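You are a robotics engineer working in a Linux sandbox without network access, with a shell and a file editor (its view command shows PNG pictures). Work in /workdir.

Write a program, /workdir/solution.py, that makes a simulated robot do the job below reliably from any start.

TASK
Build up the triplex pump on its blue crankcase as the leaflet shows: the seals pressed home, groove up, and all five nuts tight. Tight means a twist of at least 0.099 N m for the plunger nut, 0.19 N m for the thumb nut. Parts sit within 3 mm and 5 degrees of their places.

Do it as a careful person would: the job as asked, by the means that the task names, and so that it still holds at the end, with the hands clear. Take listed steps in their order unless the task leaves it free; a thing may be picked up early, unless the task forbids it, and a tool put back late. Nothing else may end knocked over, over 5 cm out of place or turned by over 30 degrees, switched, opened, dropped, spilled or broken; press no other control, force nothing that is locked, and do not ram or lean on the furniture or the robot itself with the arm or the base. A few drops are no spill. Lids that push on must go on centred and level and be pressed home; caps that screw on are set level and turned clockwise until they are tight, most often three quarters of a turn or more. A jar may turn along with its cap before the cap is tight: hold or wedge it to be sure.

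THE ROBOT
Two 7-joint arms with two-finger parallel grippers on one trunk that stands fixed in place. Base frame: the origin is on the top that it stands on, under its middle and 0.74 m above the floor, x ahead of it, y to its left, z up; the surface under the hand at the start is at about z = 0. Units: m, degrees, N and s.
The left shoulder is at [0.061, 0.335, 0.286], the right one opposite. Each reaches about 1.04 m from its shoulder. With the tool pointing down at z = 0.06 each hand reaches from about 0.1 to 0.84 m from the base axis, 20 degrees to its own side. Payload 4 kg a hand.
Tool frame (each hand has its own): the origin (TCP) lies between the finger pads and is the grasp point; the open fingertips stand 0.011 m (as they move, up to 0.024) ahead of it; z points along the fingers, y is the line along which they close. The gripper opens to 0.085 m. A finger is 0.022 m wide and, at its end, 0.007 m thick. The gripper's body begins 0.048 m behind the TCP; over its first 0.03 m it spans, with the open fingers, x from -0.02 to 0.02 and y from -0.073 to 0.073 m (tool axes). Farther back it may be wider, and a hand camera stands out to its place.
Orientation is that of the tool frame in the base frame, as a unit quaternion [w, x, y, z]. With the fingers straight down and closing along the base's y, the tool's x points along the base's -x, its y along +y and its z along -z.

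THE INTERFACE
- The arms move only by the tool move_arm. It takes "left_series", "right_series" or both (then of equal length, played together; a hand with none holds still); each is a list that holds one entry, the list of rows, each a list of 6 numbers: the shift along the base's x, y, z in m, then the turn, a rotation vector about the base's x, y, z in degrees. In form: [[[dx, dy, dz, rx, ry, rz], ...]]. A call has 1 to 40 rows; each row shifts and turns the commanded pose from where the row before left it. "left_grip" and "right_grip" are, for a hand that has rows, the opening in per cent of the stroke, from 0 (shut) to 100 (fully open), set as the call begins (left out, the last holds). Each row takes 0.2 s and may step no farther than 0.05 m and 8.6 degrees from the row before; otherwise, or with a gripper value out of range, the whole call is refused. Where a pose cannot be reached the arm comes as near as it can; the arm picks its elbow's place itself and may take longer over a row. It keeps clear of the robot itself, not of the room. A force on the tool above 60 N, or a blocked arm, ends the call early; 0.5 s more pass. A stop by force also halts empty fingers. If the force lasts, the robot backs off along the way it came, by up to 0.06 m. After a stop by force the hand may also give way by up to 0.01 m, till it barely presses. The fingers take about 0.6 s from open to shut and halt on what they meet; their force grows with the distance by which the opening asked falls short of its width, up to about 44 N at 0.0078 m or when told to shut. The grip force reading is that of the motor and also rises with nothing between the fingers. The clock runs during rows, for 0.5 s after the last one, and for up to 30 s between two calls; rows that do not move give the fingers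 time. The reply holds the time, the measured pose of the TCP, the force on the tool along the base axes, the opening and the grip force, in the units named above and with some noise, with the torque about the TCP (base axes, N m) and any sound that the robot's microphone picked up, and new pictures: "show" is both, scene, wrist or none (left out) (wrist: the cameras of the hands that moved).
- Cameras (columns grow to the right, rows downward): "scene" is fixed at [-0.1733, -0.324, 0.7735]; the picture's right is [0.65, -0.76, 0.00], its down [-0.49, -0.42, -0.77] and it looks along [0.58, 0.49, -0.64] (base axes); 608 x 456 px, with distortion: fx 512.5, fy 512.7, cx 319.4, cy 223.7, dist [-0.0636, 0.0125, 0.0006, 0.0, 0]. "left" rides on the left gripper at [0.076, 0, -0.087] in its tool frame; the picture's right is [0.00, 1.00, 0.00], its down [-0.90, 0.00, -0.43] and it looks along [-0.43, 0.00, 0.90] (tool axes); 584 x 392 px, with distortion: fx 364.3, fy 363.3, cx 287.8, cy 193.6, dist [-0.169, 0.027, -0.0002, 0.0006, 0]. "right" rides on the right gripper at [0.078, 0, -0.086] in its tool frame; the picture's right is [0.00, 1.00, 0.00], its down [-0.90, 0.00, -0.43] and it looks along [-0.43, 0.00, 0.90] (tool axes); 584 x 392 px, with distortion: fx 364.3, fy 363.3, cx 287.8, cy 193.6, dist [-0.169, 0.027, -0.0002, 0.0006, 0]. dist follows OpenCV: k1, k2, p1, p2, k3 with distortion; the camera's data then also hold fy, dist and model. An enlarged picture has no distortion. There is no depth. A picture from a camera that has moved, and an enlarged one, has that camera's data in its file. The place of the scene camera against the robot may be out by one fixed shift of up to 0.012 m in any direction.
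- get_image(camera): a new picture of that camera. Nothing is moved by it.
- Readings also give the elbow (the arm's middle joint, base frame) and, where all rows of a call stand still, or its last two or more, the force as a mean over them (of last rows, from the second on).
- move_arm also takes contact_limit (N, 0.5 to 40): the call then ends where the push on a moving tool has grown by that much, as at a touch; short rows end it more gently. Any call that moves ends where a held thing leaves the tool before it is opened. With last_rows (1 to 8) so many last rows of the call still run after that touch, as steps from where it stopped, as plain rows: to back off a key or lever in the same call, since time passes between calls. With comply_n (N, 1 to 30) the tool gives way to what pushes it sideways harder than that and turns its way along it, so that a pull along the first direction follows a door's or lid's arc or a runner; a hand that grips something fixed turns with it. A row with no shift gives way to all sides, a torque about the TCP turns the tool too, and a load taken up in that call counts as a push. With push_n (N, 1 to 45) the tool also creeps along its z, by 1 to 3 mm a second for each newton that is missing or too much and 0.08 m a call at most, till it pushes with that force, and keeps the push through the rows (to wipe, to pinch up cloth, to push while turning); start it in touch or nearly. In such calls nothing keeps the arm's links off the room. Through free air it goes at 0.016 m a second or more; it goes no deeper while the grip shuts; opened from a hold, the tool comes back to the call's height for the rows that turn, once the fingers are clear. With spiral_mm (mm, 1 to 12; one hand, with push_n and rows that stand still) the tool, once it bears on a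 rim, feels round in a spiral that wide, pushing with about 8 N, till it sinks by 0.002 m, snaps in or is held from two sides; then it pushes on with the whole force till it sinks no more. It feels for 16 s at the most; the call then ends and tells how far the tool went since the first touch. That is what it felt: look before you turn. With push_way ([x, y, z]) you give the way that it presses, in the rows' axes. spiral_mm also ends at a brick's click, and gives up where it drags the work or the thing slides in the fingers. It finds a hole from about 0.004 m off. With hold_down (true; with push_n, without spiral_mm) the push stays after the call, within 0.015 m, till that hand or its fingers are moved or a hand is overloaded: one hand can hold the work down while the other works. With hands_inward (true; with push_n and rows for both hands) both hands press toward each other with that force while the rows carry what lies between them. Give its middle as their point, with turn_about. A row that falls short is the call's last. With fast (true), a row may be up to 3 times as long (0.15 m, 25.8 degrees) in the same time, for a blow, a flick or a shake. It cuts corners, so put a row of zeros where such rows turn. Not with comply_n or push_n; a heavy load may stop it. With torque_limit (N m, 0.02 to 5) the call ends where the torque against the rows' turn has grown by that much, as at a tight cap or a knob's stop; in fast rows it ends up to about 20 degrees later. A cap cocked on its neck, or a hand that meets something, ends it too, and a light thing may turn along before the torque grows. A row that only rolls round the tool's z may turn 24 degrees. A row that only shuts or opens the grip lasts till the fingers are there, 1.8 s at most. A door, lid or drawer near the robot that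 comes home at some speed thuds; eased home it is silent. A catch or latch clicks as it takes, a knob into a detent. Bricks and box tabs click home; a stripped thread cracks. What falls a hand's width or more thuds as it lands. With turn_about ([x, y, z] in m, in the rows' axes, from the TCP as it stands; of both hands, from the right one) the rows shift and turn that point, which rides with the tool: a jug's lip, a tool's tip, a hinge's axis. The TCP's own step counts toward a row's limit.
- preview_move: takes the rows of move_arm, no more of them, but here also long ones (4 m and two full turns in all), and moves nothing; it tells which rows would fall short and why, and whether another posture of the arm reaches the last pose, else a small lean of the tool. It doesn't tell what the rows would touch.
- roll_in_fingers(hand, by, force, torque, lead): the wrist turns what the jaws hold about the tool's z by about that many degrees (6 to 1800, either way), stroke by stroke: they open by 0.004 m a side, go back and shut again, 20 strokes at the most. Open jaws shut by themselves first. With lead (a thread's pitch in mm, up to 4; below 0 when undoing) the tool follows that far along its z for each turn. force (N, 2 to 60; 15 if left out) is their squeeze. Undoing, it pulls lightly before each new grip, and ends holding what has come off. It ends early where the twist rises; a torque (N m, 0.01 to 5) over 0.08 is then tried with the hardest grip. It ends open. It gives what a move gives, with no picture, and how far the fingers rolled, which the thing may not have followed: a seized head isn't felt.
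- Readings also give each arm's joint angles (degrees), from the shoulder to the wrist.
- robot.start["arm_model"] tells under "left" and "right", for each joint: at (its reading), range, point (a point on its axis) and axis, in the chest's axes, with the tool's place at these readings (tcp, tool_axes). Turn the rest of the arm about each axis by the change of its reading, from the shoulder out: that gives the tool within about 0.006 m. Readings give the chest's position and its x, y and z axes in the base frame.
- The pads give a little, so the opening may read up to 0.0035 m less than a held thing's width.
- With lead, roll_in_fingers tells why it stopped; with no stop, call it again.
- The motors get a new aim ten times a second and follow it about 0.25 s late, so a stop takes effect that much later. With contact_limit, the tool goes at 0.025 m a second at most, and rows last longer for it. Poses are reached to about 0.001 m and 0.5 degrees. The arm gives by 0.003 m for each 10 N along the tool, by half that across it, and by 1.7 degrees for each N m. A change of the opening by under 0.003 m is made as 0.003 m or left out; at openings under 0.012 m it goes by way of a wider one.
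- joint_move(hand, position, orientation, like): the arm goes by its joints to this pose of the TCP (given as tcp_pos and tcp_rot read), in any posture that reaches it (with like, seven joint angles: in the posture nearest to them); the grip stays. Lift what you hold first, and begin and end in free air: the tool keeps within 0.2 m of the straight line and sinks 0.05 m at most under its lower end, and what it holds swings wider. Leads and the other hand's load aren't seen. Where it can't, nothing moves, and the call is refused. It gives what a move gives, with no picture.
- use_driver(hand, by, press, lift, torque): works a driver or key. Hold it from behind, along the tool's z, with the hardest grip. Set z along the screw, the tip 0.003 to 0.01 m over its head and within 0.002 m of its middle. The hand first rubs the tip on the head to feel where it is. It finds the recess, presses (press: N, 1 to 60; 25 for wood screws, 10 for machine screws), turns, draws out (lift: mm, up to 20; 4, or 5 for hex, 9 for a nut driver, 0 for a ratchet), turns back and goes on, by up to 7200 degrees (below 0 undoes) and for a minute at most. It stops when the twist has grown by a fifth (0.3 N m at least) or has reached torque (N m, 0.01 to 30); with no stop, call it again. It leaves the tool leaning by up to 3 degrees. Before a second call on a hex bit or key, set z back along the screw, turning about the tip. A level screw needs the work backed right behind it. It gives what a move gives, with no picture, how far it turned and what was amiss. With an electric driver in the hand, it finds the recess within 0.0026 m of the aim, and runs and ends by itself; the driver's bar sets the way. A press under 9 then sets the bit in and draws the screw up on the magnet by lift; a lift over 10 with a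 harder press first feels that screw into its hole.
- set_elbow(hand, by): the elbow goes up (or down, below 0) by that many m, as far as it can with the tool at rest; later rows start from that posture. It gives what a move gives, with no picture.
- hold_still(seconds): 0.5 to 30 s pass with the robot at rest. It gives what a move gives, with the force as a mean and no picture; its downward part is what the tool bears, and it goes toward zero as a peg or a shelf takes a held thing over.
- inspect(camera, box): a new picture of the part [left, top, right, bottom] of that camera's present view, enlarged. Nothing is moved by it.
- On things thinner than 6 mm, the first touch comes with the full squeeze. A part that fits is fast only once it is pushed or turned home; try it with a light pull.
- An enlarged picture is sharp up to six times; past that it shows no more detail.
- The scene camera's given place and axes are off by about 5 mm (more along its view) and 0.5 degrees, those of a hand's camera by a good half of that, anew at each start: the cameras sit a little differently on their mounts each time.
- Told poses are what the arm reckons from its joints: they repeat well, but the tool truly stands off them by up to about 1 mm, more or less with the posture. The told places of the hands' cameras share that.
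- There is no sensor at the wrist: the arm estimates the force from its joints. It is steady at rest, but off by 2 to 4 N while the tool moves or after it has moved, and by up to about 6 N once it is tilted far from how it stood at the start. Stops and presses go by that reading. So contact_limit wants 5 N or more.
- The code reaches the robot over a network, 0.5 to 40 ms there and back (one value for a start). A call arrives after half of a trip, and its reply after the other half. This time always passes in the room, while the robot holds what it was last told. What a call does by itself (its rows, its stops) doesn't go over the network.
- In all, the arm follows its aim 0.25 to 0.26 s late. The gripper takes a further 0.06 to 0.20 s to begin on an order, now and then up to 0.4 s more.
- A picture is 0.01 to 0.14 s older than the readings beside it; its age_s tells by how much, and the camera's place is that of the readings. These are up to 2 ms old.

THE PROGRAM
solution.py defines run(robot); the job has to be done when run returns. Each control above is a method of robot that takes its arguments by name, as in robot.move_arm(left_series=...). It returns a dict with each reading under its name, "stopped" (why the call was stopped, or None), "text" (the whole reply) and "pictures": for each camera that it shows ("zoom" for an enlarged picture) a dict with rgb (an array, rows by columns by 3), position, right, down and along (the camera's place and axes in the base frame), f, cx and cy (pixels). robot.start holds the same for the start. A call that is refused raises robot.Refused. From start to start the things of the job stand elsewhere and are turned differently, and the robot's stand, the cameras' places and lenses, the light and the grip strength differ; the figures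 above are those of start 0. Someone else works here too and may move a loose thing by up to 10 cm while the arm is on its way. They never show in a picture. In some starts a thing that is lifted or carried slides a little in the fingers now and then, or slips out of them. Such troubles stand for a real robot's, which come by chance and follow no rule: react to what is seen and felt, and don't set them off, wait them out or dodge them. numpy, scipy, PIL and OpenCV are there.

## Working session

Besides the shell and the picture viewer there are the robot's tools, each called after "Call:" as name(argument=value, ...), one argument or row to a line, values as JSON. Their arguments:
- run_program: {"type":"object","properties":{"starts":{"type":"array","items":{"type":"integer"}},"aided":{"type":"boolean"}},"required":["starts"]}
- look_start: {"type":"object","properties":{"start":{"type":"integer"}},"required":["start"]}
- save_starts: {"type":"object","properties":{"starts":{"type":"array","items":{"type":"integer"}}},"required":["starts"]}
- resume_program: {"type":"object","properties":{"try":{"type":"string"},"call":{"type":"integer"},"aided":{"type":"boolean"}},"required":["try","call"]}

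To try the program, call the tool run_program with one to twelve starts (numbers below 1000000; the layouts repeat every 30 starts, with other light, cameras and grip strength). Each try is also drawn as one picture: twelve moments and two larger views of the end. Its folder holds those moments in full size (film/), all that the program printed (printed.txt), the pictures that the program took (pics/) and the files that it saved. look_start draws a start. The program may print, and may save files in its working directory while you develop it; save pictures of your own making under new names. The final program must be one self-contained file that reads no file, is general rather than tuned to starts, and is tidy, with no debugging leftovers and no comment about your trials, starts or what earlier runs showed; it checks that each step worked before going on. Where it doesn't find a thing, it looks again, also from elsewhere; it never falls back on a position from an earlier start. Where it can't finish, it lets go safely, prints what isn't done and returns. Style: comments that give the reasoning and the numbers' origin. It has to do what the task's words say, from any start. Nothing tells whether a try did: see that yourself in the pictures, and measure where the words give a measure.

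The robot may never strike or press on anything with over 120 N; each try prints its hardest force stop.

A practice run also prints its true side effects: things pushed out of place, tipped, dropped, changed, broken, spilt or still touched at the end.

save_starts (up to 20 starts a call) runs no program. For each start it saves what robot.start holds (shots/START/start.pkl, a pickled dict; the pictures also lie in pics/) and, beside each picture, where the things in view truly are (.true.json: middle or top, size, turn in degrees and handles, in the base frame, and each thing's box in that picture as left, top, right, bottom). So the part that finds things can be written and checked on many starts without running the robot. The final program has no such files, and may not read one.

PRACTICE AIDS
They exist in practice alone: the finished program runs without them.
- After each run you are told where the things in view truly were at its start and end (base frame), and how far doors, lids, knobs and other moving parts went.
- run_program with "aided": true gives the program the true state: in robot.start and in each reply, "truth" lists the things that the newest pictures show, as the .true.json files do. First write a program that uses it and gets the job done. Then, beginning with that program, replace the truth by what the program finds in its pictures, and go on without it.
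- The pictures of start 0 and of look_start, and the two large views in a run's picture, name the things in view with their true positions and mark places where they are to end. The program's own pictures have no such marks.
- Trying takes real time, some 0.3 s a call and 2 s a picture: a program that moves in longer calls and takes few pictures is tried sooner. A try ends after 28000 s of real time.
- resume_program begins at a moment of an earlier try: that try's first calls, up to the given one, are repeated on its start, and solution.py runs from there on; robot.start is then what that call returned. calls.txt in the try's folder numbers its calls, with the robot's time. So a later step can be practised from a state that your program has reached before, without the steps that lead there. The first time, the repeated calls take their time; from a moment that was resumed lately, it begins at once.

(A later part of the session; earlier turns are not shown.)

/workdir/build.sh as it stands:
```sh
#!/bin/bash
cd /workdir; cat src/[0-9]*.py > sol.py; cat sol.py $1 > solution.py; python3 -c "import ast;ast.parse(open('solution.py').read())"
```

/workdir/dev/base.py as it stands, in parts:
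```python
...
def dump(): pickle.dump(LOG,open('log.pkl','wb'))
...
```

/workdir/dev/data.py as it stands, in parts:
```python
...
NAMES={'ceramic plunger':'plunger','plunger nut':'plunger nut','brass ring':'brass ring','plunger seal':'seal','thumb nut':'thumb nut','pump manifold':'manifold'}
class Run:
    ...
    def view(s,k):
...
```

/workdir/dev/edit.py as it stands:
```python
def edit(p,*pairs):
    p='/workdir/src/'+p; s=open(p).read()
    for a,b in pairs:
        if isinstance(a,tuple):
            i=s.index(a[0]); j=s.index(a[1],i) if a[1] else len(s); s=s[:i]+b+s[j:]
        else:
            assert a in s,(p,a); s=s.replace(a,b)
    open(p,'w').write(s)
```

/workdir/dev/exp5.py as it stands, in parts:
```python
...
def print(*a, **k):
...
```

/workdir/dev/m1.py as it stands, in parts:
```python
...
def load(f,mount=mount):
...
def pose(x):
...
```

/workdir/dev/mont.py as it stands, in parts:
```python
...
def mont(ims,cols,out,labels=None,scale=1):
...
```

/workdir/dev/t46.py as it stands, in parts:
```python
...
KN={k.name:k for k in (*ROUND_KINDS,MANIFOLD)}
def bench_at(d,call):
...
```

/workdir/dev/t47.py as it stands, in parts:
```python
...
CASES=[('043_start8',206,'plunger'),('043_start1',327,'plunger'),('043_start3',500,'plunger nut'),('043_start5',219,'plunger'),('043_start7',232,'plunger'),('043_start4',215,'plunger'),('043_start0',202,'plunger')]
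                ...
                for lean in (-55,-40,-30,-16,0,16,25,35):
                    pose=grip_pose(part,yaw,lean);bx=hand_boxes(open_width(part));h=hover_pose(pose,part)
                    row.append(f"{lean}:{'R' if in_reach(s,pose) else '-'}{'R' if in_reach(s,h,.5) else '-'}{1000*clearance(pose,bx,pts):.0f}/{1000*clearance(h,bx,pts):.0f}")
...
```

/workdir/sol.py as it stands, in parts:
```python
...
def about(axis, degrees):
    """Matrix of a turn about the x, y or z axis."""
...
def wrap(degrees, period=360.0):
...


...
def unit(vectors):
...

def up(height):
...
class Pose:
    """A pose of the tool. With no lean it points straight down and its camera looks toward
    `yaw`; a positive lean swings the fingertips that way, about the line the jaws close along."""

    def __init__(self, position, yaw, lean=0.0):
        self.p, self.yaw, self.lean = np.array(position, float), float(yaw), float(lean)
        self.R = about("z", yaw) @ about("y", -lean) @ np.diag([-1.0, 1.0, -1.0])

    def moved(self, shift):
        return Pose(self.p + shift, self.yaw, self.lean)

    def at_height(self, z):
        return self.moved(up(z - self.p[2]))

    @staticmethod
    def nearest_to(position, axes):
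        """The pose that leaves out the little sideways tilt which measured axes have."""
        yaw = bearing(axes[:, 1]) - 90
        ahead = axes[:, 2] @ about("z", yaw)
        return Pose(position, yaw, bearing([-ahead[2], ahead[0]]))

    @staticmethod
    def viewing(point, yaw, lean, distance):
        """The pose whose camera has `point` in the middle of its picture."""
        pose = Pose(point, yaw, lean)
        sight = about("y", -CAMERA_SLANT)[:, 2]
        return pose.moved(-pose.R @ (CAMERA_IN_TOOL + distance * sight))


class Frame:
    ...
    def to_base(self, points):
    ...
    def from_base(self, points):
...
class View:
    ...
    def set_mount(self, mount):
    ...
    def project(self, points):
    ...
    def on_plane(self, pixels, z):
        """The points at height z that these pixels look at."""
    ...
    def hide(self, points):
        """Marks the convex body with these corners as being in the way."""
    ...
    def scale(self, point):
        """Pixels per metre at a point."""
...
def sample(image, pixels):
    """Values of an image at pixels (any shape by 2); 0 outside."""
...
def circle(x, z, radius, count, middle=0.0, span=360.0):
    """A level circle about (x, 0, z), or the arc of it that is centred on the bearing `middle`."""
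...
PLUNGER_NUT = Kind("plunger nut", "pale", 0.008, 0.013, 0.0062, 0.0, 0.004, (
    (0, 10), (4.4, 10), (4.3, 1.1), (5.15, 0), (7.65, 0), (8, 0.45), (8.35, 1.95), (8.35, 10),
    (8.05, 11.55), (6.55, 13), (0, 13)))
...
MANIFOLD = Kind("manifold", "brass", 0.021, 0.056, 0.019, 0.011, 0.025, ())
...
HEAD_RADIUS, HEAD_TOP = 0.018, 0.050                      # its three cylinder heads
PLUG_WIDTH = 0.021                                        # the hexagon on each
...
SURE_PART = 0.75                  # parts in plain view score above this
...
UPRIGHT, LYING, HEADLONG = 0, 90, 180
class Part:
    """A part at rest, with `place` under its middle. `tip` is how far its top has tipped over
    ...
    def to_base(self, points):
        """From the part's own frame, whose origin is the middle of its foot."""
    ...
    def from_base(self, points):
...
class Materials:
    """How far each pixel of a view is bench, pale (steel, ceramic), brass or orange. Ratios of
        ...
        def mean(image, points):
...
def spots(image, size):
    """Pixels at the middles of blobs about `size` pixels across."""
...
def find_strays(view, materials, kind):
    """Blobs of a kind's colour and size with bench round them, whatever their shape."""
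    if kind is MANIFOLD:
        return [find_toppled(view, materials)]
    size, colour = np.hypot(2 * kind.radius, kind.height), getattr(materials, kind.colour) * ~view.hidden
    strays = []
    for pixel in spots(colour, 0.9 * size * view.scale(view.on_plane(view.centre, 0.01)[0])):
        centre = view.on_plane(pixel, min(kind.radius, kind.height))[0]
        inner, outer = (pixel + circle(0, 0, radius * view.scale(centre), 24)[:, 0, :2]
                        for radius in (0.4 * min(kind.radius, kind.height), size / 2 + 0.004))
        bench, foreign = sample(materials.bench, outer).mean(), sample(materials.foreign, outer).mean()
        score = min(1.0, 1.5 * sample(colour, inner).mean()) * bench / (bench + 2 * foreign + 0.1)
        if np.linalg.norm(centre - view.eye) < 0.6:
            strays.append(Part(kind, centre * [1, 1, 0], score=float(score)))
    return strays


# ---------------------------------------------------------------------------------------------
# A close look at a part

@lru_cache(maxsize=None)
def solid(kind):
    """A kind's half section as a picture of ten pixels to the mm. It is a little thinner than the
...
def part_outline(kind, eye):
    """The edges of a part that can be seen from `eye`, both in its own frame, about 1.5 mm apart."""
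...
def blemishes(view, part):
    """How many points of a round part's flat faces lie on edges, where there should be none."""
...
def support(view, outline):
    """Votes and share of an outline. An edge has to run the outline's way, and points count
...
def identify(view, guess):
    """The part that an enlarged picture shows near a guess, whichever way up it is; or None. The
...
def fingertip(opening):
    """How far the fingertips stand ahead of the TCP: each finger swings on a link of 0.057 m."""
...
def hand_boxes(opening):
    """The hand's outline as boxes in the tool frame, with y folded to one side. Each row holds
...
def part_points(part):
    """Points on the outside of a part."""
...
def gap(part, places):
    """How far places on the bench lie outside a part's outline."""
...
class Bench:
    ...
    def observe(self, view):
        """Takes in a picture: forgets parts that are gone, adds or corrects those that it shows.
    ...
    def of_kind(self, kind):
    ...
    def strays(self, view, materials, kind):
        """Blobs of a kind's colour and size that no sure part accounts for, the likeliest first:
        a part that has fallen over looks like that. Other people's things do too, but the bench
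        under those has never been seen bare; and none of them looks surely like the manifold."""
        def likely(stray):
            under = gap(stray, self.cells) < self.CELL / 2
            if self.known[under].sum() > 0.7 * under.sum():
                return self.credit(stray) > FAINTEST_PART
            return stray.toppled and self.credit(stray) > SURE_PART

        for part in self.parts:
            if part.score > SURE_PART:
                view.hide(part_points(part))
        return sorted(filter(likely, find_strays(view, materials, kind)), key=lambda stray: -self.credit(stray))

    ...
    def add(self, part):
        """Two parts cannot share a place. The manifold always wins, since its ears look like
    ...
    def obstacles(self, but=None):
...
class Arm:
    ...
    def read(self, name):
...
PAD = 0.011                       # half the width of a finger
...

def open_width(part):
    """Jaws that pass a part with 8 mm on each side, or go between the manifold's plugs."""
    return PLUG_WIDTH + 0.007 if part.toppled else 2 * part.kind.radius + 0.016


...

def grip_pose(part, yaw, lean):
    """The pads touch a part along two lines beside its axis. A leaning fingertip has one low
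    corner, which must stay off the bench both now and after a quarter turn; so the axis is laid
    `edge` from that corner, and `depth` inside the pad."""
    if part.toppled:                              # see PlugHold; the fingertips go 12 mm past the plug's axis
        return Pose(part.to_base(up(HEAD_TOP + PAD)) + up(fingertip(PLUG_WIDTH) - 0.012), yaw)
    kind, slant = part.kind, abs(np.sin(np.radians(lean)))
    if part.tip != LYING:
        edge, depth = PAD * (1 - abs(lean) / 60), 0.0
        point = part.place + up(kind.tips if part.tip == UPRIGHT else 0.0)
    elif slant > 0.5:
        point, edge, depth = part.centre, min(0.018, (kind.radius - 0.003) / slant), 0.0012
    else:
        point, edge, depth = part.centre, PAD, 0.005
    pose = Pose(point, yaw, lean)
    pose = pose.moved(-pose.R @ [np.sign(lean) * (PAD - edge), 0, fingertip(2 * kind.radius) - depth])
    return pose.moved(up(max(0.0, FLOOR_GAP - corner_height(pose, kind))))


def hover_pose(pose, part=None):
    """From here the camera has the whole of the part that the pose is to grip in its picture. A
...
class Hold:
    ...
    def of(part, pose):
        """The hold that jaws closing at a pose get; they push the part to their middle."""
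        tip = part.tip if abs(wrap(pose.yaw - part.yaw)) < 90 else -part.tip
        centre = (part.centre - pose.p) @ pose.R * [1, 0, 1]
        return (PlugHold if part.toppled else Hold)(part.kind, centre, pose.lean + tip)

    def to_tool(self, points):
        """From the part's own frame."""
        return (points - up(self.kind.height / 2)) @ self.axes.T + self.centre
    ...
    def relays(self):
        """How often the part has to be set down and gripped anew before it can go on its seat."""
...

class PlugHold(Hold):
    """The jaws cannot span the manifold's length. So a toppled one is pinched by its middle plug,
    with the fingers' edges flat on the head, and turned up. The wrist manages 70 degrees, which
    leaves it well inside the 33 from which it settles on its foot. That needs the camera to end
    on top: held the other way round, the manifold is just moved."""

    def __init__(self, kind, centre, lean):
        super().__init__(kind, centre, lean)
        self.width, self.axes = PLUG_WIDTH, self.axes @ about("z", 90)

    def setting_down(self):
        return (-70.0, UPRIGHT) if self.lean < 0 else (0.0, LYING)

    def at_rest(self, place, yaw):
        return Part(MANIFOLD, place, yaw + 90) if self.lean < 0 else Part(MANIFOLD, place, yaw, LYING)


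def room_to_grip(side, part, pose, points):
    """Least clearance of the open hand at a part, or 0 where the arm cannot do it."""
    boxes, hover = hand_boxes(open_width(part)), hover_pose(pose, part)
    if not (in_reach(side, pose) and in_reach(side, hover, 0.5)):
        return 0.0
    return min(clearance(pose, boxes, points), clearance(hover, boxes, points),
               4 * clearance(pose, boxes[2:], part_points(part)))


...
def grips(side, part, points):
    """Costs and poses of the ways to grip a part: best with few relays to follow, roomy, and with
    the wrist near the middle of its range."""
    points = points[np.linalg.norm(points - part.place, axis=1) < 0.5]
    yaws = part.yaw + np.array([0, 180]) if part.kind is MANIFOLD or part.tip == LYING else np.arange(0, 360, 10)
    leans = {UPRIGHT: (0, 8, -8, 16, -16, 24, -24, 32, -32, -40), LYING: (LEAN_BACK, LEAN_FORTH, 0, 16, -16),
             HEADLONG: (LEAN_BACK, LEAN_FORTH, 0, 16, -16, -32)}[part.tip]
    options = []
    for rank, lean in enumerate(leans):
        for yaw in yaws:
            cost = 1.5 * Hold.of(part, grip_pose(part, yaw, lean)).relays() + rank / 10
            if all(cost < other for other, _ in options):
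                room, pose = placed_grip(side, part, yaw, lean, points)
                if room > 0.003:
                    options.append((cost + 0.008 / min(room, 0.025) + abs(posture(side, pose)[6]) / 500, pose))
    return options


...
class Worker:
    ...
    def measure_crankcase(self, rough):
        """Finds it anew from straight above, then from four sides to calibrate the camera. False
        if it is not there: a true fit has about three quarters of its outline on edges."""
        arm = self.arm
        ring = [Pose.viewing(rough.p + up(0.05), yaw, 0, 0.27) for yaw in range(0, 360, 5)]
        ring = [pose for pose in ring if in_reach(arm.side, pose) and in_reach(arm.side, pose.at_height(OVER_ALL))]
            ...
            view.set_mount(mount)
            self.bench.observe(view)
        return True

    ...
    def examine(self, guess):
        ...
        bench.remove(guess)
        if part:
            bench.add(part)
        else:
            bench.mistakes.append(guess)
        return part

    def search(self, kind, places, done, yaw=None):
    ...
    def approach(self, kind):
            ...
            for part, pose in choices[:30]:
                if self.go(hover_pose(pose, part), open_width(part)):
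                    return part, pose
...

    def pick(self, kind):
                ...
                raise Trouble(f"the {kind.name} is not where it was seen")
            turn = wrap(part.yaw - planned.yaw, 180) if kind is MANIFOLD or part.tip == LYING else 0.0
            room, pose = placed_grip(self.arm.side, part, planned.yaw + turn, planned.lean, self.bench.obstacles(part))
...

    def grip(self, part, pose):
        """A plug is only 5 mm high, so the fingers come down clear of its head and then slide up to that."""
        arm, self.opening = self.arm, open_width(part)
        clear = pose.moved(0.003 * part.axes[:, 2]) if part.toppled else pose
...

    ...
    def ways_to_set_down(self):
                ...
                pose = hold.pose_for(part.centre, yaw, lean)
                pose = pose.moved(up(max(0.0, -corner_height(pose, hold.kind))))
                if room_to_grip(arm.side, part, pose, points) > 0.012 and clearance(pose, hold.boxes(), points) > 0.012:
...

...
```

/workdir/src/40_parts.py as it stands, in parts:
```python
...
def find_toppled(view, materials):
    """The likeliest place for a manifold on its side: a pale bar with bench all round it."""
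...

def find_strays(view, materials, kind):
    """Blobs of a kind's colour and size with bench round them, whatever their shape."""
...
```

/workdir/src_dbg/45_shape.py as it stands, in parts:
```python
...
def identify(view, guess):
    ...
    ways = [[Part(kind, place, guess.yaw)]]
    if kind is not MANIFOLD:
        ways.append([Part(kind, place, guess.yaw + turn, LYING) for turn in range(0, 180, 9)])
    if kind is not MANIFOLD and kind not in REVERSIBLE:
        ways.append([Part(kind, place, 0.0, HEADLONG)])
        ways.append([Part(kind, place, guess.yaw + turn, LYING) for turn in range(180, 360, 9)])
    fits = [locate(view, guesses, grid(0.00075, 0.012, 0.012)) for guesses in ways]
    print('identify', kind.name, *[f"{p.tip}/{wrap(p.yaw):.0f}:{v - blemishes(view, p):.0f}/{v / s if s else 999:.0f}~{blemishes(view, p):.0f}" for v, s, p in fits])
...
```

```bash
cd /workdir/dev && cat > e.py <<'E'
from edit import edit
edit('65_grip.py',
 (('def open_width(part):','def grip_pose'),
'''def endwise(part, yaw):
    """Whether jaws at that yaw close on the two ends of a lying part, and not on its sides."""
    return part.tip == LYING and abs(wrap(yaw - part.yaw, 180)) > 45


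def grip_width(part, yaw):
    return PLUG_WIDTH if part.toppled else part.kind.height if endwise(part, yaw) else 2 * part.kind.radius


def open_width(part, yaw):
    """Jaws that pass a part with 8 mm on each side, or go between the manifold's plugs."""
    return grip_width(part, yaw) + (0.007 if part.toppled else 0.016)


def corner_height(pose, width):
    """Height of the lowest corner of the fingertips, closed to that width."""
    return pose.p[2] + pose.R[2, 2] * fingertip(width) - PAD * abs(pose.R[2, 0])


'''),
 ('''    if part.toppled:                              # see PlugHold; the fingertips go 12 mm past the plug's axis
        return Pose(part.to_base(up(HEAD_TOP + PAD)) + up(fingertip(PLUG_WIDTH) - 0.012), yaw)
    kind, slant = part.kind, abs(np.sin(np.radians(lean)))
''','''    kind, width, slant = part.kind, grip_width(part, yaw), abs(np.sin(np.radians(lean)))
    if part.toppled:                              # see PlugHold; the fingertips go 12 mm past the plug's axis
        return Pose(part.to_base(up(HEAD_TOP + PAD)) + up(fingertip(width) - 0.012), yaw)
'''),
 ('fingertip(2 * kind.radius) - depth','fingertip(width) - depth'),
 ('corner_height(pose, kind))))','corner_height(pose, width))))'),
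 ('''        tip = part.tip if abs(wrap(pose.yaw - part.yaw)) < 90 else -part.tip
        centre = (part.centre - pose.p) @ pose.R * [1, 0, 1]
''','''        centre = (part.centre - pose.p) @ pose.R * [1, 0, 1]
        if endwise(part, pose.yaw):
            return EndHold(part.kind, centre, part.yaw - pose.yaw)
        tip = part.tip if abs(wrap(pose.yaw - part.yaw)) < 90 else -part.tip
'''),
 ('class PlugHold(Hold):','''class EndHold(Hold):
    """A part that has rolled up against something leaves no room for a finger at its side. It is
    gripped by its ends, only to be laid on a free spot. Here `lean` is its turn from the tool's yaw."""

    def __init__(self, kind, centre, lean):
        super().__init__(kind, centre, lean)
        self.width, self.axes = kind.height, about("x", 90)

    def setting_down(self):
        return 0.0, LYING

    def at_rest(self, place, yaw):
        return Part(self.kind, place, yaw + self.lean, LYING)


class PlugHold(Hold):'''),
 ('hand_boxes(open_width(part)), hover','hand_boxes(open_width(part, pose.yaw)), hover'),
 ('''    """Costs and poses of the ways to grip a part: best with few relays to follow, roomy, and with
    the wrist near the middle of its range."""''','''    """Costs and poses of the ways to grip a part: best with few relays to follow, by its sides,
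    roomy, and with the wrist near the middle of its range."""'''),
 ('''    yaws = part.yaw + np.array([0, 180]) if part.kind is MANIFOLD or part.tip == LYING else np.arange(0, 360, 10)
''','''    yaws = part.yaw + np.arange(0, 360, 180 if part.kind is MANIFOLD else 90 if part.tip == LYING else 10)
'''),
 ('.relays() + rank / 10','.relays() + endwise(part, yaw) + rank / 10'))
edit('70_work.py',
 ('''        bench.observe(view)
        guess = next''','''        materials = bench.observe(view)
        guess = next'''),
 ('''        if part:
            bench.add(part)
        else:
            bench.mistakes.append(guess)
        return part
''','''        if part is None or runs_on(view, materials, part):
            bench.mistakes.append(guess)
            return None
        bench.add(part)
        return part
'''),
 ('hover_pose(pose, part), open_width(part))','hover_pose(pose, part), open_width(part, pose.yaw))'),
 ('turn = wrap(part.yaw - planned.yaw, 180)','turn = wrap(part.yaw - guess.yaw, 180)'),
 ('self.arm, open_width(part)','self.arm, open_width(part, pose.yaw)'),
 ('corner_height(pose, hold.kind)','corner_height(pose, hold.width)'))
edit('80_job.py',('open_width(part))','open_width(part, pose.yaw))'))
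edit('40_parts.py',
 ('''    size, colour = np.hypot(2 * kind.radius, kind.height), getattr(materials, kind.colour) * ~view.hidden
    strays = []
''','''    size, colour = np.hypot(2 * kind.radius, kind.height), getattr(materials, kind.colour) * ~view.hidden
    clutter, strays = materials.foreign * (1 - np.float32(0.7) * view.hidden), []
'''),
 ('sample(materials.foreign, outer).mean()','sample(clutter, outer).mean()'),
 ('''    """Blobs of a kind's colour and size with bench round them, whatever their shape."""''',
  '''    """Blobs of a kind's colour and size with bench round them, whatever their shape. A thing that
    is marked as being in the way counts little against them, since they may have rolled up to it."""'''),
 ('''            strays.append(Part(kind, centre * [1, 1, 0], score=float(score)))
    return strays
''','''            strays.append(Part(kind, centre * [1, 1, 0], score=float(score)))
    return strays


def runs_on(view, materials, part):
    """Whether what looks like a lying part goes on beyond both its ends, as a pipe does."""
    beyond = part.to_base([up(-0.008), up(part.kind.height + 0.008)])
    return part.tip == LYING and not part.toppled and sample(materials.foreign, view.project(beyond)).min() > 0.5
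'''))
edit('50_space.py',
 ('''        for part in self.parts:
            if part.score > SURE_PART:
                view.hide(part_points(part))
''','''        if kind is not MANIFOLD:
            view.hidden |= self.never_bare(view)
        for part in self.parts:
            if part.score > SURE_PART:
                view.hide(part_points(part))
'''),
 ('''    @staticmethod
    def shown_gone''','''    def never_bare(self, view):
        """The pixels that look toward cells which are not known."""
        ground = view.on_plane(np.stack(np.meshgrid(*map(np.arange, view.size)), axis=-1), 0.0)
        x, y, _ = ((ground - self.cells[0, 0]) @ self.case.R / self.CELL).T
        return sample(self.known.astype(np.float32), np.column_stack([-y, x])).reshape(view.hidden.shape) < 0.75

    @staticmethod
    def shown_gone'''))
E
python3 e.py && cd .. && ./build.sh && cp keep/final3.py solution.py && grep -n "open_width(\|corner_height(" sol.py && cat > dev/t53.py <<'E'
import sys;sys.path[:0]=['.','dev']
from t47 import *
for d,call,kn in CASES:
    b,side=bench_at(d,call)
    for part in b.of_kind(KN[kn]):
        print(d,b.case.from_base(part.place).round(3),round(wrap(part.yaw-b.case.yaw)),[(s,[(round(c,1),round(wrap(p.yaw-part.yaw)),p.lean) for c,p in grips(s,part,b.obstacles(part))]) for s in ('left','right')])
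# the pipe
r=Run('043_start3');b,side=bench_at('043_start3',258)
for k,(i,c,p,f) in enumerate(r.pics):
    if 258<i<500 and c=='zoom':
        v=r.view(k-1);z=r.view(k);m=Materials(v);g=Part(PLUNGER_NUT,z.on_plane(z.size/2,.008)[0]*[1,1,0]);part=identify(z,g)
        if part:print(i,b.case.from_base(part.place).round(3),part.tip,runs_on(v,m,part))
E
python3 dev/t53.py
```

```text
1138:def open_width(part, yaw):
1143:def corner_height(pose, width):
1164:    return pose.moved(up(max(0.0, FLOOR_GAP - corner_height(pose, width))))
1275:    boxes, hover = hand_boxes(open_width(part, pose.yaw)), hover_pose(pose, part)
1519:                if self.go(hover_pose(pose, part), open_width(part, pose.yaw)):
1542:        arm, self.opening = self.arm, open_width(part, pose.yaw)
1590:                pose = pose.moved(up(max(0.0, -corner_height(pose, hold.width))))
1762:            if not self.go(pose.at_height(max(LOOK_Z, pose.p[2] + 0.04)), open_width(part, pose.yaw)):
043_start8 [0.2  0.04 0.  ] -37 [('left', [(np.float64(5.0), -90, 35.0), (np.float64(5.1), 90, 0.0), (np.float64(5.1), -90, 0.0), (np.float64(5.1), 90, 16.0), (np.float64(5.2), -90, 16.0), (np.float64(5.4), 90, -16.0), (np.float64(5.4), -90, -16.0)]), ('right', [(np.float64(5.0), 90, 0.0), (np.float64(5.2), -90, 0.0), (np.float64(5.0), 90, 16.0)])]
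043_start3 [-0.486 -0.11   0.   ] 90 [('left', [(np.float64(5.7), 90, 35.0), (np.float64(5.8), 90, 16.0), (np.float64(5.7), -90, -16.0)]), ('right', [(np.float64(5.6), 90, 35.0), (np.float64(5.8), -90, 35.0), (np.float64(5.2), 90, 0.0), (np.float64(5.3), -90, 0.0), (np.float64(5.6), 90, 16.0), (np.float64(5.3), -90, 16.0), (np.float64(5.6), 90, -16.0), (np.float64(5.9), -90, -16.0)])]
043_start3 [-0.517 -0.109  0.   ] 89 [('left', [(np.float64(5.8), 90, 35.0), (np.float64(5.8), 90, 16.0), (np.float64(5.7), -90, -16.0)]), ('right', [(np.float64(5.7), 90, 35.0), (np.float64(5.3), 90, 0.0), (np.float64(5.3), -90, 0.0), (np.float64(5.7), 90, 16.0), (np.float64(5.4), -90, 16.0), (np.float64(5.6), 90, -16.0), (np.float64(5.9), -90, -16.0)])]
043_start3 [-0.456 -0.11   0.   ] -82 [('left', [(np.float64(5.2), 90, 0.0), (np.float64(5.4), -90, 0.0), (np.float64(7.0), -90, 16.0), (np.float64(6.9), 90, -16.0)]), ('right', [(np.float64(5.3), 90, 0.0), (np.float64(5.3), -90, 0.0), (np.float64(5.2), 90, 16.0), (np.float64(6.8), -90, 16.0), (np.float64(7.1), 90, -16.0), (np.float64(5.4), -90, -16.0)])]
043_start7 [ 0.057 -0.086  0.   ] 4 [('left', [(np.float64(5.0), 90, 0.0), (np.float64(5.2), 90, 16.0)]), ('right', [(np.float64(5.1), 90, 0.0), (np.float64(6.7), -90, 0.0)])]
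043_start4 [0.171 0.228 0.   ] -7 [('left', [(np.float64(5.7), -90, -55.0), (np.float64(4.7), 90, 35.0)]), ('right', [(np.float64(4.5), 90, 35.0)])]
263 [0.04 0.08 0.  ] 90 False
286 [-0.479 -0.109  0.   ] 90 False
308 [-0.513 -0.111  0.   ] 90 False
312 [-0.457 -0.11   0.   ] 90 False
336 [-0.506 -0.111  0.   ] 90 False
340 [-0.462 -0.111  0.   ] 90 False
351 [-0.469 -0.111  0.   ] 90 False
355 [-0.53  -0.111  0.   ] 90 False
359 [-0.597 -0.032  0.   ] 90 False
371 [-0.475 -0.111  0.   ] 90 False
375 [-0.51 -0.11  0.  ] 90 False
385 [-0.479 -0.11   0.   ] 90 False
389 [-0.512 -0.11   0.   ] 90 False
393 [-0.457 -0.11   0.   ] 90 False
399 [-0.486 -0.11   0.   ] 90 False
403 [-0.542 -0.111  0.   ] 90 False
407 [-0.457 -0.11   0.   ] 90 False
413 [-0.488 -0.11   0.   ] 90 False
417 [-0.546 -0.111  0.   ] 90 False
421 [-0.467 -0.111  0.   ] 90 False
427 [-0.46 -0.11  0.  ] 90 False
431 [-0.523 -0.111  0.   ] 90 False
459 [-0.516 -0.11   0.   ] 90 False
463 [-0.493 -0.11   0.   ] 90 False
467 [-0.462 -0.11   0.   ] 90 False
473 [-0.465 -0.11   0.   ] 90 False
477 [-0.515 -0.111  0.   ] 90 False
487 [-0.517 -0.11   0.   ] 90 False
491 [-0.456 -0.11   0.   ] 90 False
495 [-0.592 -0.055  0.   ] 90 False
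```

```bash
cd /workdir && cat > dev/t54.py <<'E'
import sys;sys.path[:0]=['.','dev']
from t46 import *
from multiprocessing import Pool
def job(d):
    r=Run(d);txt=open(f'runs/{d}/debug.txt').read();out=[]
    seats=[(m[1],int(m[2])) for m in re.finditer(r'^SEAT ([a-z ]+) \S+ call (\d+)',txt,re.M)]
    for (kn,call),(_,end) in zip(seats,seats[1:]+[('',10**6)]):
        if kn=='manifold':continue
        st=pickle.load(open(f'runs/{d}/state{call}.pkl','rb'));kind=KN[kn];side=st[2]
        for k,(i,c,pp,f) in enumerate(r.pics):
            if not(call<i<=end and c=='zoom'):continue
            r.side=r.pics[k-1][1];v=r.view(k-1);z=r.view(k)
            if r.side!=side:
                if not st[5].any():continue
                v.set_mount(st[5]);z.set_mount(st[5])
            if v.w<2*kind.radius+.005:continue
            g=Part(kind,z.on_plane(z.size/2,kind.height/2)[0]*[1,1,0])
            if abs(z.scale(g.centre)*.04/z.size[1]-.5)>.04:continue
            T=[np.array(t['centre']) for t in r.log[i-1][2].get('truth',[]) if NAMES.get(t['name'])==kn and t['centre'][2]<.025]
            true=[t for t in T if np.linalg.norm((t-g.place)[:2])<.014]
            part=identify(z,g)
            if part is None:out.append((d,i,kn,bool(true),None,0,0,0));continue
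            o=part.to_base(part_outline(kind,part.from_base(z.eye)));votes,share=support(z,o)
            along=np.abs(unit(o[:,1]-o[:,0])@part.axes[:,2])>.9
            out.append((d,i,kn,bool(true) and np.linalg.norm((true[0]-part.place)[:2])<.004,part.tip,round(share,2),round(support(z,o[~along])[1],2),round(blemishes(z,part)/len(o),2)))
    return out
if __name__=='__main__':
    with Pool(2) as p:R=sum(p.map(job,[d[5:] for d in sorted(glob.glob('runs/043_*'))]),[])
    pickle.dump(R,open('states/id.pkl','wb'))
    for kn in KN:
      for tip in (0,90,180,None):
        for true in (True,False):
            S=[r for r in R if r[2]==kn and r[3]==true and r[4]==tip]
            if S:print(kn,tip,true,len(S),'share',np.percentile([r[5] for r in S],[0,10,50,90,100]).round(2),'rims',np.percentile([r[6] for r in S],[0,10,50,90,100]).round(2))
E
time python3 dev/t54.py
```

```text
plunger 0 True 63 share [0.77 0.83 0.9  0.97 1.  ] rims [0.78 0.86 0.95 1.   1.  ]
plunger 90 True 20 share [0.21 0.76 0.91 0.94 0.94] rims [-0.07  0.62  0.83  0.89  0.9 ]
plunger 90 False 3 share [0.48 0.51 0.64 0.82 0.87] rims [0.56 0.59 0.7  0.82 0.85]
plunger None True 2 share [0. 0. 0. 0. 0.] rims [0. 0. 0. 0. 0.]
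plunger None False 31 share [0. 0. 0. 0. 0.] rims [0. 0. 0. 0. 0.]
plunger nut 0 True 55 share [0.39 0.52 0.64 0.75 0.82] rims [0.42 0.53 0.64 0.78 0.82]
plunger nut 0 False 10 share [0.54 0.59 0.69 0.79 0.8 ] rims [0.56 0.6  0.7  0.81 0.83]
plunger nut 90 True 11 share [0.27 0.33 0.49 0.53 0.59] rims [0.27 0.29 0.5  0.56 0.61]
plunger nut 90 False 29 share [0.32 0.5  0.59 0.71 0.84] rims [0.32 0.63 0.78 0.93 0.98]
plunger nut 180 True 24 share [0.55 0.63 0.75 0.79 0.8 ] rims [0.55 0.65 0.76 0.81 0.82]
plunger nut 180 False 1 share [0.73 0.73 0.73 0.73 0.73] rims [0.76 0.76 0.76 0.76 0.76]
plunger nut None False 15 share [0. 0. 0. 0. 0.] rims [0. 0. 0. 0. 0.]
brass ring 0 True 53 share [0.8  0.92 0.96 0.99 0.99] rims [0.8  0.91 0.96 0.99 0.99]
brass ring 0 False 7 share [0.93 0.93 0.97 0.99 0.99] rims [0.92 0.92 0.97 0.99 0.99]
brass ring 90 True 2 share [0.76 0.76 0.78 0.8  0.8 ] rims [0.74 0.75 0.77 0.79 0.8 ]
brass ring 90 False 16 share [0.24 0.26 0.35 0.5  0.71] rims [0.28 0.3  0.42 0.55 0.77]
brass ring None False 4 share [0. 0. 0. 0. 0.] rims [0. 0. 0. 0. 0.]
seal 0 True 53 share [0.93 0.95 0.97 0.98 0.99] rims [0.93 0.95 0.97 0.98 0.99]
seal 0 False 2 share [0.97 0.97 0.98 0.98 0.98] rims [0.97 0.97 0.98 0.98 0.98]
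seal 90 True 2 share [0.86 0.86 0.88 0.9  0.91] rims [0.86 0.86 0.88 0.9  0.9 ]
seal 180 True 8 share [0.9  0.94 0.98 0.99 0.99] rims [0.89 0.93 0.99 0.99 0.99]
seal 180 False 2 share [0.47 0.47 0.48 0.5  0.5 ] rims [0.45 0.45 0.47 0.49 0.49]
thumb nut 0 True 33 share [0.77 0.81 0.88 0.9  0.94] rims [0.78 0.82 0.88 0.9  0.94]
thumb nut 90 True 2 share [0.64 0.64 0.66 0.67 0.67] rims [0.61 0.61 0.62 0.64 0.64]
thumb nut 90 False 4 share [0.37 0.38 0.4  0.44 0.45] rims [0.4  0.41 0.48 0.56 0.58]
thumb nut 180 True 4 share [0.77 0.78 0.84 0.92 0.94] rims [0.77 0.78 0.85 0.92 0.94]
thumb nut None True 3 share [0. 0. 0. 0. 0.] rims [0. 0. 0. 0. 0.]
thumb nut None False 5 share [0. 0. 0. 0. 0.] rims [0. 0. 0. 0. 0.]
real	2m7.961s
user	3m58.730s
sys	0m7.254s
```

```bash
cd /workdir/dev && cat > e.py <<'E'
from edit import edit
edit('40_parts.py',
 (('def runs_on(',None),
'''def runs_on(view, materials, part):
    """Whether what looks like a lying part goes on at two opposite sides, as a pipe does."""
    ways = about("z", part.yaw).T[:2] * [[part.kind.height / 2 + 0.008], [part.kind.radius + 0.008]]
    beyond = sample(materials.foreign, view.project(part.centre + np.array([ways, -ways])))
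    return part.tip == LYING and not part.toppled and beyond.min(axis=0).max() > 0.5
'''))
E
python3 e.py && cd .. && ./build.sh && cp keep/final3.py solution.py && sed -i 's/round(blemishes(z,part)\/len(o),2)/bool(runs_on(v,Materials(v),part)),r.case.from_base(part.place).round(3).tolist()/; s/^            if v.w<2/            if (d,i) not in KEEP or v.w<2/; s/^def job(d):/KEEP={r[:2] for r in pickle.load(open("states\/id0.pkl","rb")) if r[4]==90}\ndef job(d):/' dev/t54.py && cp states/id.pkl states/id0.pkl && python3 dev/t54.py >/dev/null && python3 - <<'E'
import pickle
R=pickle.load(open('/workdir/states/id.pkl','rb'))
print('true',sum(bool(r[3]) for r in R),'rejected',[r for r in R if r[3] and r[7]])
print('false',sum(not r[3] for r in R),'rejected',sum(not r[3] and r[7] for r in R))
for r in R:
    if not r[3] and not r[7]:print(r[0][4:],r[1],r[2],r[5],r[8])
E
```

```text
true 37 rejected [('043_start20', 430, 'seal', np.True_, 90, 0.91, 0.9, True, [0.452, -0.082, 0.0])]
false 52 rejected 36
start1 562 thumb nut 0.41 [0.126, 0.138, 0.0]
start12 134 plunger 0.87 [-0.078, 0.309, 0.0]
start12 350 brass ring 0.25 [-0.421, 0.071, 0.0]
start12 358 brass ring 0.24 [-0.421, 0.07, 0.0]
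start12 387 brass ring 0.35 [-0.421, 0.069, 0.0]
start12 418 brass ring 0.26 [-0.443, -0.11, 0.0]
start12 435 brass ring 0.3 [-0.443, -0.11, 0.0]
start12 441 brass ring 0.28 [-0.444, -0.106, 0.0]
start16 114 plunger 0.64 [0.287, 0.209, 0.0]
start3 126 plunger 0.48 [0.09, -0.124, 0.0]
start3 459 plunger nut 0.58 [-0.513, -0.11, 0.0]
start3 518 brass ring 0.45 [-0.422, 0.065, 0.0]
start4 308 plunger nut 0.32 [-0.218, 0.071, 0.0]
start6 528 thumb nut 0.45 [-0.432, 0.072, 0.0]
start6 538 thumb nut 0.37 [-0.441, -0.107, 0.0]
start6 562 thumb nut 0.4 [-0.432, 0.072, 0.0]
```

```bash
cd /workdir && grep -n "SEAT\|DROP\|GRIP\|Setback\|LOST" runs/043_start6/debug.txt | tail -16; cat > dev/t55.py <<'E'
import sys;sys.path[:0]=['.','dev']
from t46 import *
ims=[];lab=[]
for d,calls in (('043_start20',[430]),('043_start6',[528,562]),('043_start1',[562]),('043_start12',[134]),('043_start16',[114]),('043_start3',[126]),('043_start4',[308])):
    r=Run(d)
    for k,(i,c,p,f) in enumerate(r.pics):
        if i in calls:
            for kk in (k-1,k):ims.append(Image.open(r.pics[kk][3]).convert('RGB'));lab.append(f'{d[4:]} {r.pics[kk][0]}')
mont(ims,4,'view/a.png',lab,.65)
E
python3 dev/t55.py
```

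```text
375:DROP manifold call 457 [-0.094 -0.082  0.25 ]
376:Setback: let go.
384:GRIP manifold 0 [-0.13  -0.096  0.   ] lean 0 left
391:SEAT thumb nut -0.078 call 479
395:GRIP thumb nut 0 [ 0.194 -0.036  0.   ] lean 0 left
399:DROP thumb nut call 487 [ 0.08  -0.057  0.19 ]
400:Setback: let go.
408:GRIP thumb nut 0 [0.275 0.065 0.   ] lean 0 left
415:SEAT thumb nut 0.078 call 509
416:Setback: no thumb nut is found where it can be gripped.
427:Setback: the thumb nut is not where it was seen.
432:Setback: the thumb nut is not where it was seen.
437:Setback: the thumb nut is not where it was seen.
444:Setback: the thumb nut is not where it was seen.
455:Setback: no thumb nut is found where it can be gripped.
456:LOST thumb nut no thumb nut is found where it can be gripped
```

View /workdir/view/a.png

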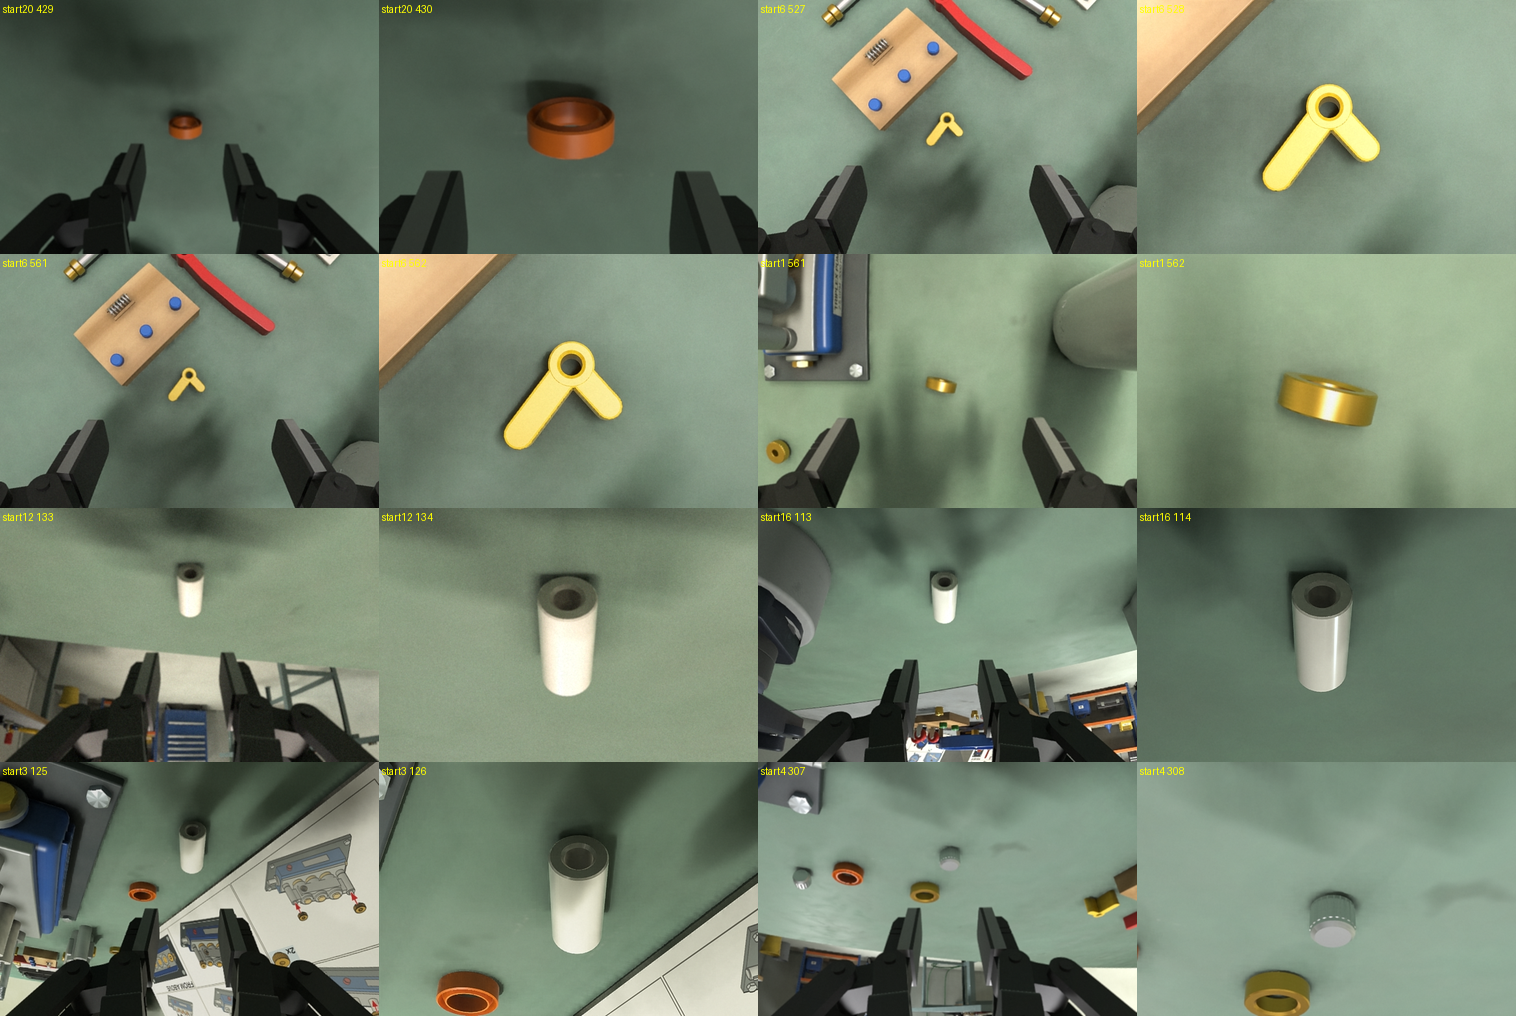

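```bash
cd /workdir && cat > dev/t56.py <<'E'
import sys;sys.path[:0]=['.','dev']
from t46 import *
from multiprocessing import Pool
import sol,copy
def fs(view, materials, kind):
    size, colour = np.hypot(2 * kind.radius, kind.height), getattr(materials, kind.colour) * ~view.hidden
    out=[]
    for pixel in spots(colour, 0.9 * size * view.scale(view.on_plane(view.centre, 0.01)[0])):
        centre = view.on_plane(pixel, min(kind.radius, kind.height))[0]
        inner, outer = (pixel + circle(0, 0, radius * view.scale(centre), 24)[:, 0, :2]
                        for radius in (0.4 * min(kind.radius, kind.height), size / 2 + 0.004))
        if np.linalg.norm(centre - view.eye) < 0.6:
            out.append((centre*[1,1,0],sample(colour, inner).mean(),sample(materials.bench,outer),sample(materials.foreign,outer),sample(view.hidden.astype(np.float32),outer)))
    return out
def job(d):
    r=Run(d);txt=open(f'runs/{d}/debug.txt').read();out=[]
    seats=[(m[1],int(m[2])) for m in re.finditer(r'^SEAT ([a-z ]+) \S+ call (\d+)',txt,re.M)]
    for (kn,call),(_,end) in zip(seats,seats[1:]+[('',10**6)]):
        if kn=='manifold':continue
        b,side=bench_at(d,call);st=pickle.load(open(f'runs/{d}/state{call}.pkl','rb'));kind=KN[kn];n=0
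        for k,(i,c,pp,f) in enumerate(r.pics):
            if not(call<i<=end and c!='zoom'):continue
            r.side=c;v=r.view(k)
            if c!=side:v.set_mount(st[5])
            if v.tcp[2]<.29:
                if v.w>.06:b.observe(v)
                continue
            n+=1
            if n>16:break
            m=b.observe(v);mid=v.on_plane(v.centre,0)[0]
            T=[np.array(t['centre']) for t in r.log[i][2].get('truth',[]) if NAMES.get(t['name'])==kn and t['centre'][2]<.025]
            b.strays(v,m,kind)
            for place,col,be,fo,hi in fs(v,m,kind):
                s=Part(kind,place);under=gap(s,b.cells)<.005
                if gap(s,mid)<.2 and b.known[under].sum()>.7*under.sum():
                    out.append((d,i,kn,b.case.from_base(place).round(3),any(np.linalg.norm((place-t)[:2])<.012 for t in T),col,be,fo,hi))
    return out
if __name__=='__main__':
    with Pool(2) as p:R=sum(p.map(job,[d[5:] for d in sorted(glob.glob('runs/043_*'))]),[])
    pickle.dump(R,open('states/strays.pkl','wb'))
E
python3 dev/t56.py; cat > dev/t57.py <<'E'
import pickle,numpy as np
R=pickle.load(open('states/strays.pkl','rb'))
def sc(r,W,K,own):
    col,be,fo,hi=r[5:];cl=fo*(1-(1-W)*hi);o=fo if own else cl
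    return min(1,1.5*col)*be.mean()/(be.mean()+2*cl.mean()+.1)*(1-K*np.minimum(o,np.roll(o,12)).max())
pipe=lambda r:r[3][0]<-.4 and abs(r[3][1]+.11)<.012
for W in (1,.5,.3):
  for K,own in ((0,0),(1,0),(1,1),(.5,1)):
    S=np.array([sc(r,W,K,own) for r in R]);t=np.array([r[4] for r in R]);p=np.array([pipe(r) for r in R]);lf=np.array([r[3][1]<-.145 for r in R])
    print(W,K,own,'true',(S[t]>.35).sum(),'/',t.sum(),'at leaflet',(S[t&lf]>.35).sum(),'/',(t&lf).sum(),'false',(S[~t]>.35).sum(),'pipe',(S[p&~t]>.35).sum(),'/',p.sum())
S=np.array([sc(r,.3,1,0) for r in R])
import collections
print(collections.Counter((r[2],)+tuple((r[3][:2]/.04).round()*.04) for r,s in zip(R,S) if s>.35 and not r[4]).most_common(25).__repr__().replace('np.float64',''))
E
python3 dev/t57.py
```

```text
1 0 0 true 47 / 79 at leaflet 7 / 15 false 126 pipe 34 / 40
1 1 0 true 45 / 79 at leaflet 6 / 15 false 84 pipe 17 / 40
1 1 1 true 45 / 79 at leaflet 6 / 15 false 84 pipe 17 / 40
1 0.5 1 true 46 / 79 at leaflet 7 / 15 false 97 pipe 22 / 40
0.5 0 0 true 51 / 79 at leaflet 11 / 15 false 219 pipe 34 / 40
0.5 1 0 true 48 / 79 at leaflet 9 / 15 false 103 pipe 17 / 40
0.5 1 1 true 48 / 79 at leaflet 9 / 15 false 103 pipe 17 / 40
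0.5 0.5 1 true 49 / 79 at leaflet 10 / 15 false 123 pipe 25 / 40
0.3 0 0 true 52 / 79 at leaflet 12 / 15 false 407 pipe 34 / 40
0.3 1 0 true 51 / 79 at leaflet 11 / 15 false 120 pipe 17 / 40
0.3 1 1 true 50 / 79 at leaflet 11 / 15 false 117 pipe 17 / 40
0.3 0.5 1 true 50 / 79 at leaflet 11 / 15 false 141 pipe 25 / 40
[(('thumb nut', (-0.44), (0.08)), 12), (('brass ring', (-0.44), (-0.12)), 11), (('plunger nut', (0.2), (-0.16)), 8), (('plunger', (-0.2), (-0.2)), 8), (('brass ring', (-0.44), (0.08)), 8), (('brass ring', (-0.4), (0.08)), 8), (('thumb nut', (-0.44), (-0.12)), 6), (('plunger', (0.2), (0.28)), 4), (('plunger nut', (0.16), (-0.08)), 4), (('plunger nut', (-0.2), (-0.16)), 4), (('plunger', (-0.2), (-0.16)), 3), (('plunger nut', (-0.12), (-0.0)), 3), (('plunger nut', (0.12), (0.24)), 3), (('plunger', (-0.48), (0.04)), 2), (('plunger nut', (0.16), (-0.16)), 2), (('plunger nut', (0.16), (0.0)), 2), (('thumb nut', (-0.2), (-0.2)), 2), (('plunger', (0.16), (0.32)), 1), (('plunger', (-0.4), (0.04)), 1), (('plunger', (-0.32), (-0.12)), 1), (('plunger', (-0.2), (0.04)), 1), (('plunger', (0.08), (0.24)), 1), (('plunger nut', (0.32), (-0.0)), 1), (('thumb nut', (0.12), (0.12)), 1), (('plunger nut', (-0.12), (0.2)), 1)]
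```

```bash
cd /workdir/dev && cat > e.py <<'E'
from edit import edit
edit('40_parts.py',
 (('def find_strays(',None),
'''def runs_on(ring):
    """How far a ring of samples shows something at two opposite sides, as round a piece of a pipe."""
    return np.minimum(ring, np.roll(ring, len(ring) // 2)).max()


def find_strays(view, materials, kind):
    """Blobs of a kind's colour and size with bench round them, whatever their shape. A thing that
    is marked as being in the way counts little against them, since they may have rolled up to it."""
    if kind is MANIFOLD:
        return [find_toppled(view, materials)]
    size, colour = np.hypot(2 * kind.radius, kind.height), getattr(materials, kind.colour) * ~view.hidden
    clutter, strays = materials.foreign * (1 - np.float32(0.7) * view.hidden), []
    for pixel in spots(colour, 0.9 * size * view.scale(view.on_plane(view.centre, 0.01)[0])):
        centre = view.on_plane(pixel, min(kind.radius, kind.height))[0]
        inner, outer = (pixel + circle(0, 0, radius * view.scale(centre), 24)[:, 0, :2]
                        for radius in (0.4 * min(kind.radius, kind.height), size / 2 + 0.004))
        bench, foreign = sample(materials.bench, outer).mean(), sample(clutter, outer)
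        free = (1 - runs_on(foreign)) * bench / (bench + 2 * foreign.mean() + 0.1)
        if np.linalg.norm(centre - view.eye) < 0.6:
            strays.append(Part(kind, centre * [1, 1, 0], score=float(free * min(1, 1.5 * sample(colour, inner).mean()))))
    return strays


def part_of_more(view, materials, part):
    """Whether the colour of what looks like a small lying part goes on at two opposite sides."""
    ring = circle(0, 0, np.hypot(part.kind.radius, part.kind.height / 2) + 0.006, 24)[:, 0] + part.centre
    colour = sample(getattr(materials, part.kind.colour), view.project(ring))
    return part.tip == LYING and not part.toppled and runs_on(colour) > 0.5
'''))
edit('70_work.py',('runs_on(view, materials, part)','part_of_more(view, materials, part)'))
E
python3 e.py && cd .. && ./build.sh && cp keep/final3.py solution.py && sed -i 's/runs_on(v,/part_of_more(v,/' dev/t54.py && python3 dev/t54.py >/dev/null && python3 - <<'E'
import pickle
R=pickle.load(open('/workdir/states/id.pkl','rb'))
print('true',sum(bool(r[3]) for r in R),'rejected',[r for r in R if r[3] and r[7]])
print('false',sum(not r[3] for r in R),'rejected',sum(not r[3] and r[7] for r in R))
for r in R:
    if not r[3] and not r[7]:print(r[0][4:],r[1],r[2],r[5],r[8])
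E
ls -d runs/*/debug.txt | cut -d/ -f2 | tr '\n' ' '; ls runs/042_start203/pics | head -8; cat runs/042_start203/pics/04*_zoom.json | head -c 700
```

```text
true 37 rejected []
false 52 rejected 32
start1 562 thumb nut 0.41 [0.126, 0.138, 0.0]
start12 134 plunger 0.87 [-0.078, 0.309, 0.0]
start12 350 brass ring 0.25 [-0.421, 0.071, 0.0]
start12 358 brass ring 0.24 [-0.421, 0.07, 0.0]
start12 387 brass ring 0.35 [-0.421, 0.069, 0.0]
start12 418 brass ring 0.26 [-0.443, -0.11, 0.0]
start12 424 brass ring 0.55 [-0.463, -0.106, 0.0]
start12 435 brass ring 0.3 [-0.443, -0.11, 0.0]
start12 441 brass ring 0.28 [-0.444, -0.106, 0.0]
start12 469 brass ring 0.35 [-0.463, -0.111, 0.0]
start12 483 brass ring 0.33 [-0.463, -0.111, 0.0]
start16 114 plunger 0.64 [0.287, 0.209, 0.0]
start3 371 plunger nut 0.61 [-0.472, -0.111, 0.0]
start3 467 plunger nut 0.6 [-0.46, -0.11, 0.0]
start3 491 plunger nut 0.51 [-0.456, -0.11, 0.0]
start3 518 brass ring 0.45 [-0.422, 0.065, 0.0]
start4 308 plunger nut 0.32 [-0.218, 0.071, 0.0]
start6 528 thumb nut 0.45 [-0.432, 0.072, 0.0]
start6 538 thumb nut 0.37 [-0.441, -0.107, 0.0]
start6 562 thumb nut 0.4 [-0.432, 0.072, 0.0]
011_start0 011_start10 011_start12 011_start16 011_start2 011_start3 011_start4 011_start5 011_start6 011_start7 011_start8 011_start9 012_start0 012_start1 012_start13 012_start4 013_start0 013_start2 013_start4 013_start8 014_start1 014_start13 014_start16 014_start4 015_start1 015_start16 015_start2 015_start8 016_start16 017_start12 017_start17 017_start3 017_start5 018_start20 018_start4 018_start6 018_start7 019_start10 019_start22 019_start24 019_start9 020_start0 020_start10 020_start11 020_start13 020_start14 020_start16 020_start22 020_start24 020_start25 020_start27 020_start28 020_start9 021_start15 021_start18 021_start19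 021_start21 021_start22 021_start23 021_start26 021_start29 021_start34 021_start38 021_start44 021_start57 027_start126 030_start126 031_start126 035_start154 036_start154 037_start154 038_start154 039_start154 043_start0 043_start1 043_start12 043_start16 043_start2 043_start20 043_start3 043_start4 043_start5 043_start6 043_start7 043_start8 000_left.json
000_left.png
000_right.json
000_right.png
000_scene.json
000_scene.png
009_left.json
009_left.png
{"position": [0.5507, 0.188, 0.1996], "right": [-0.4995, -0.8663, -0.002], "down": [-0.7819, 0.4498, 0.4317], "along": [-0.373, 0.2172, -0.9021], "f": 973.1, "cx": 288.8, "cy": 182.0, "age_s": 0.05}
```

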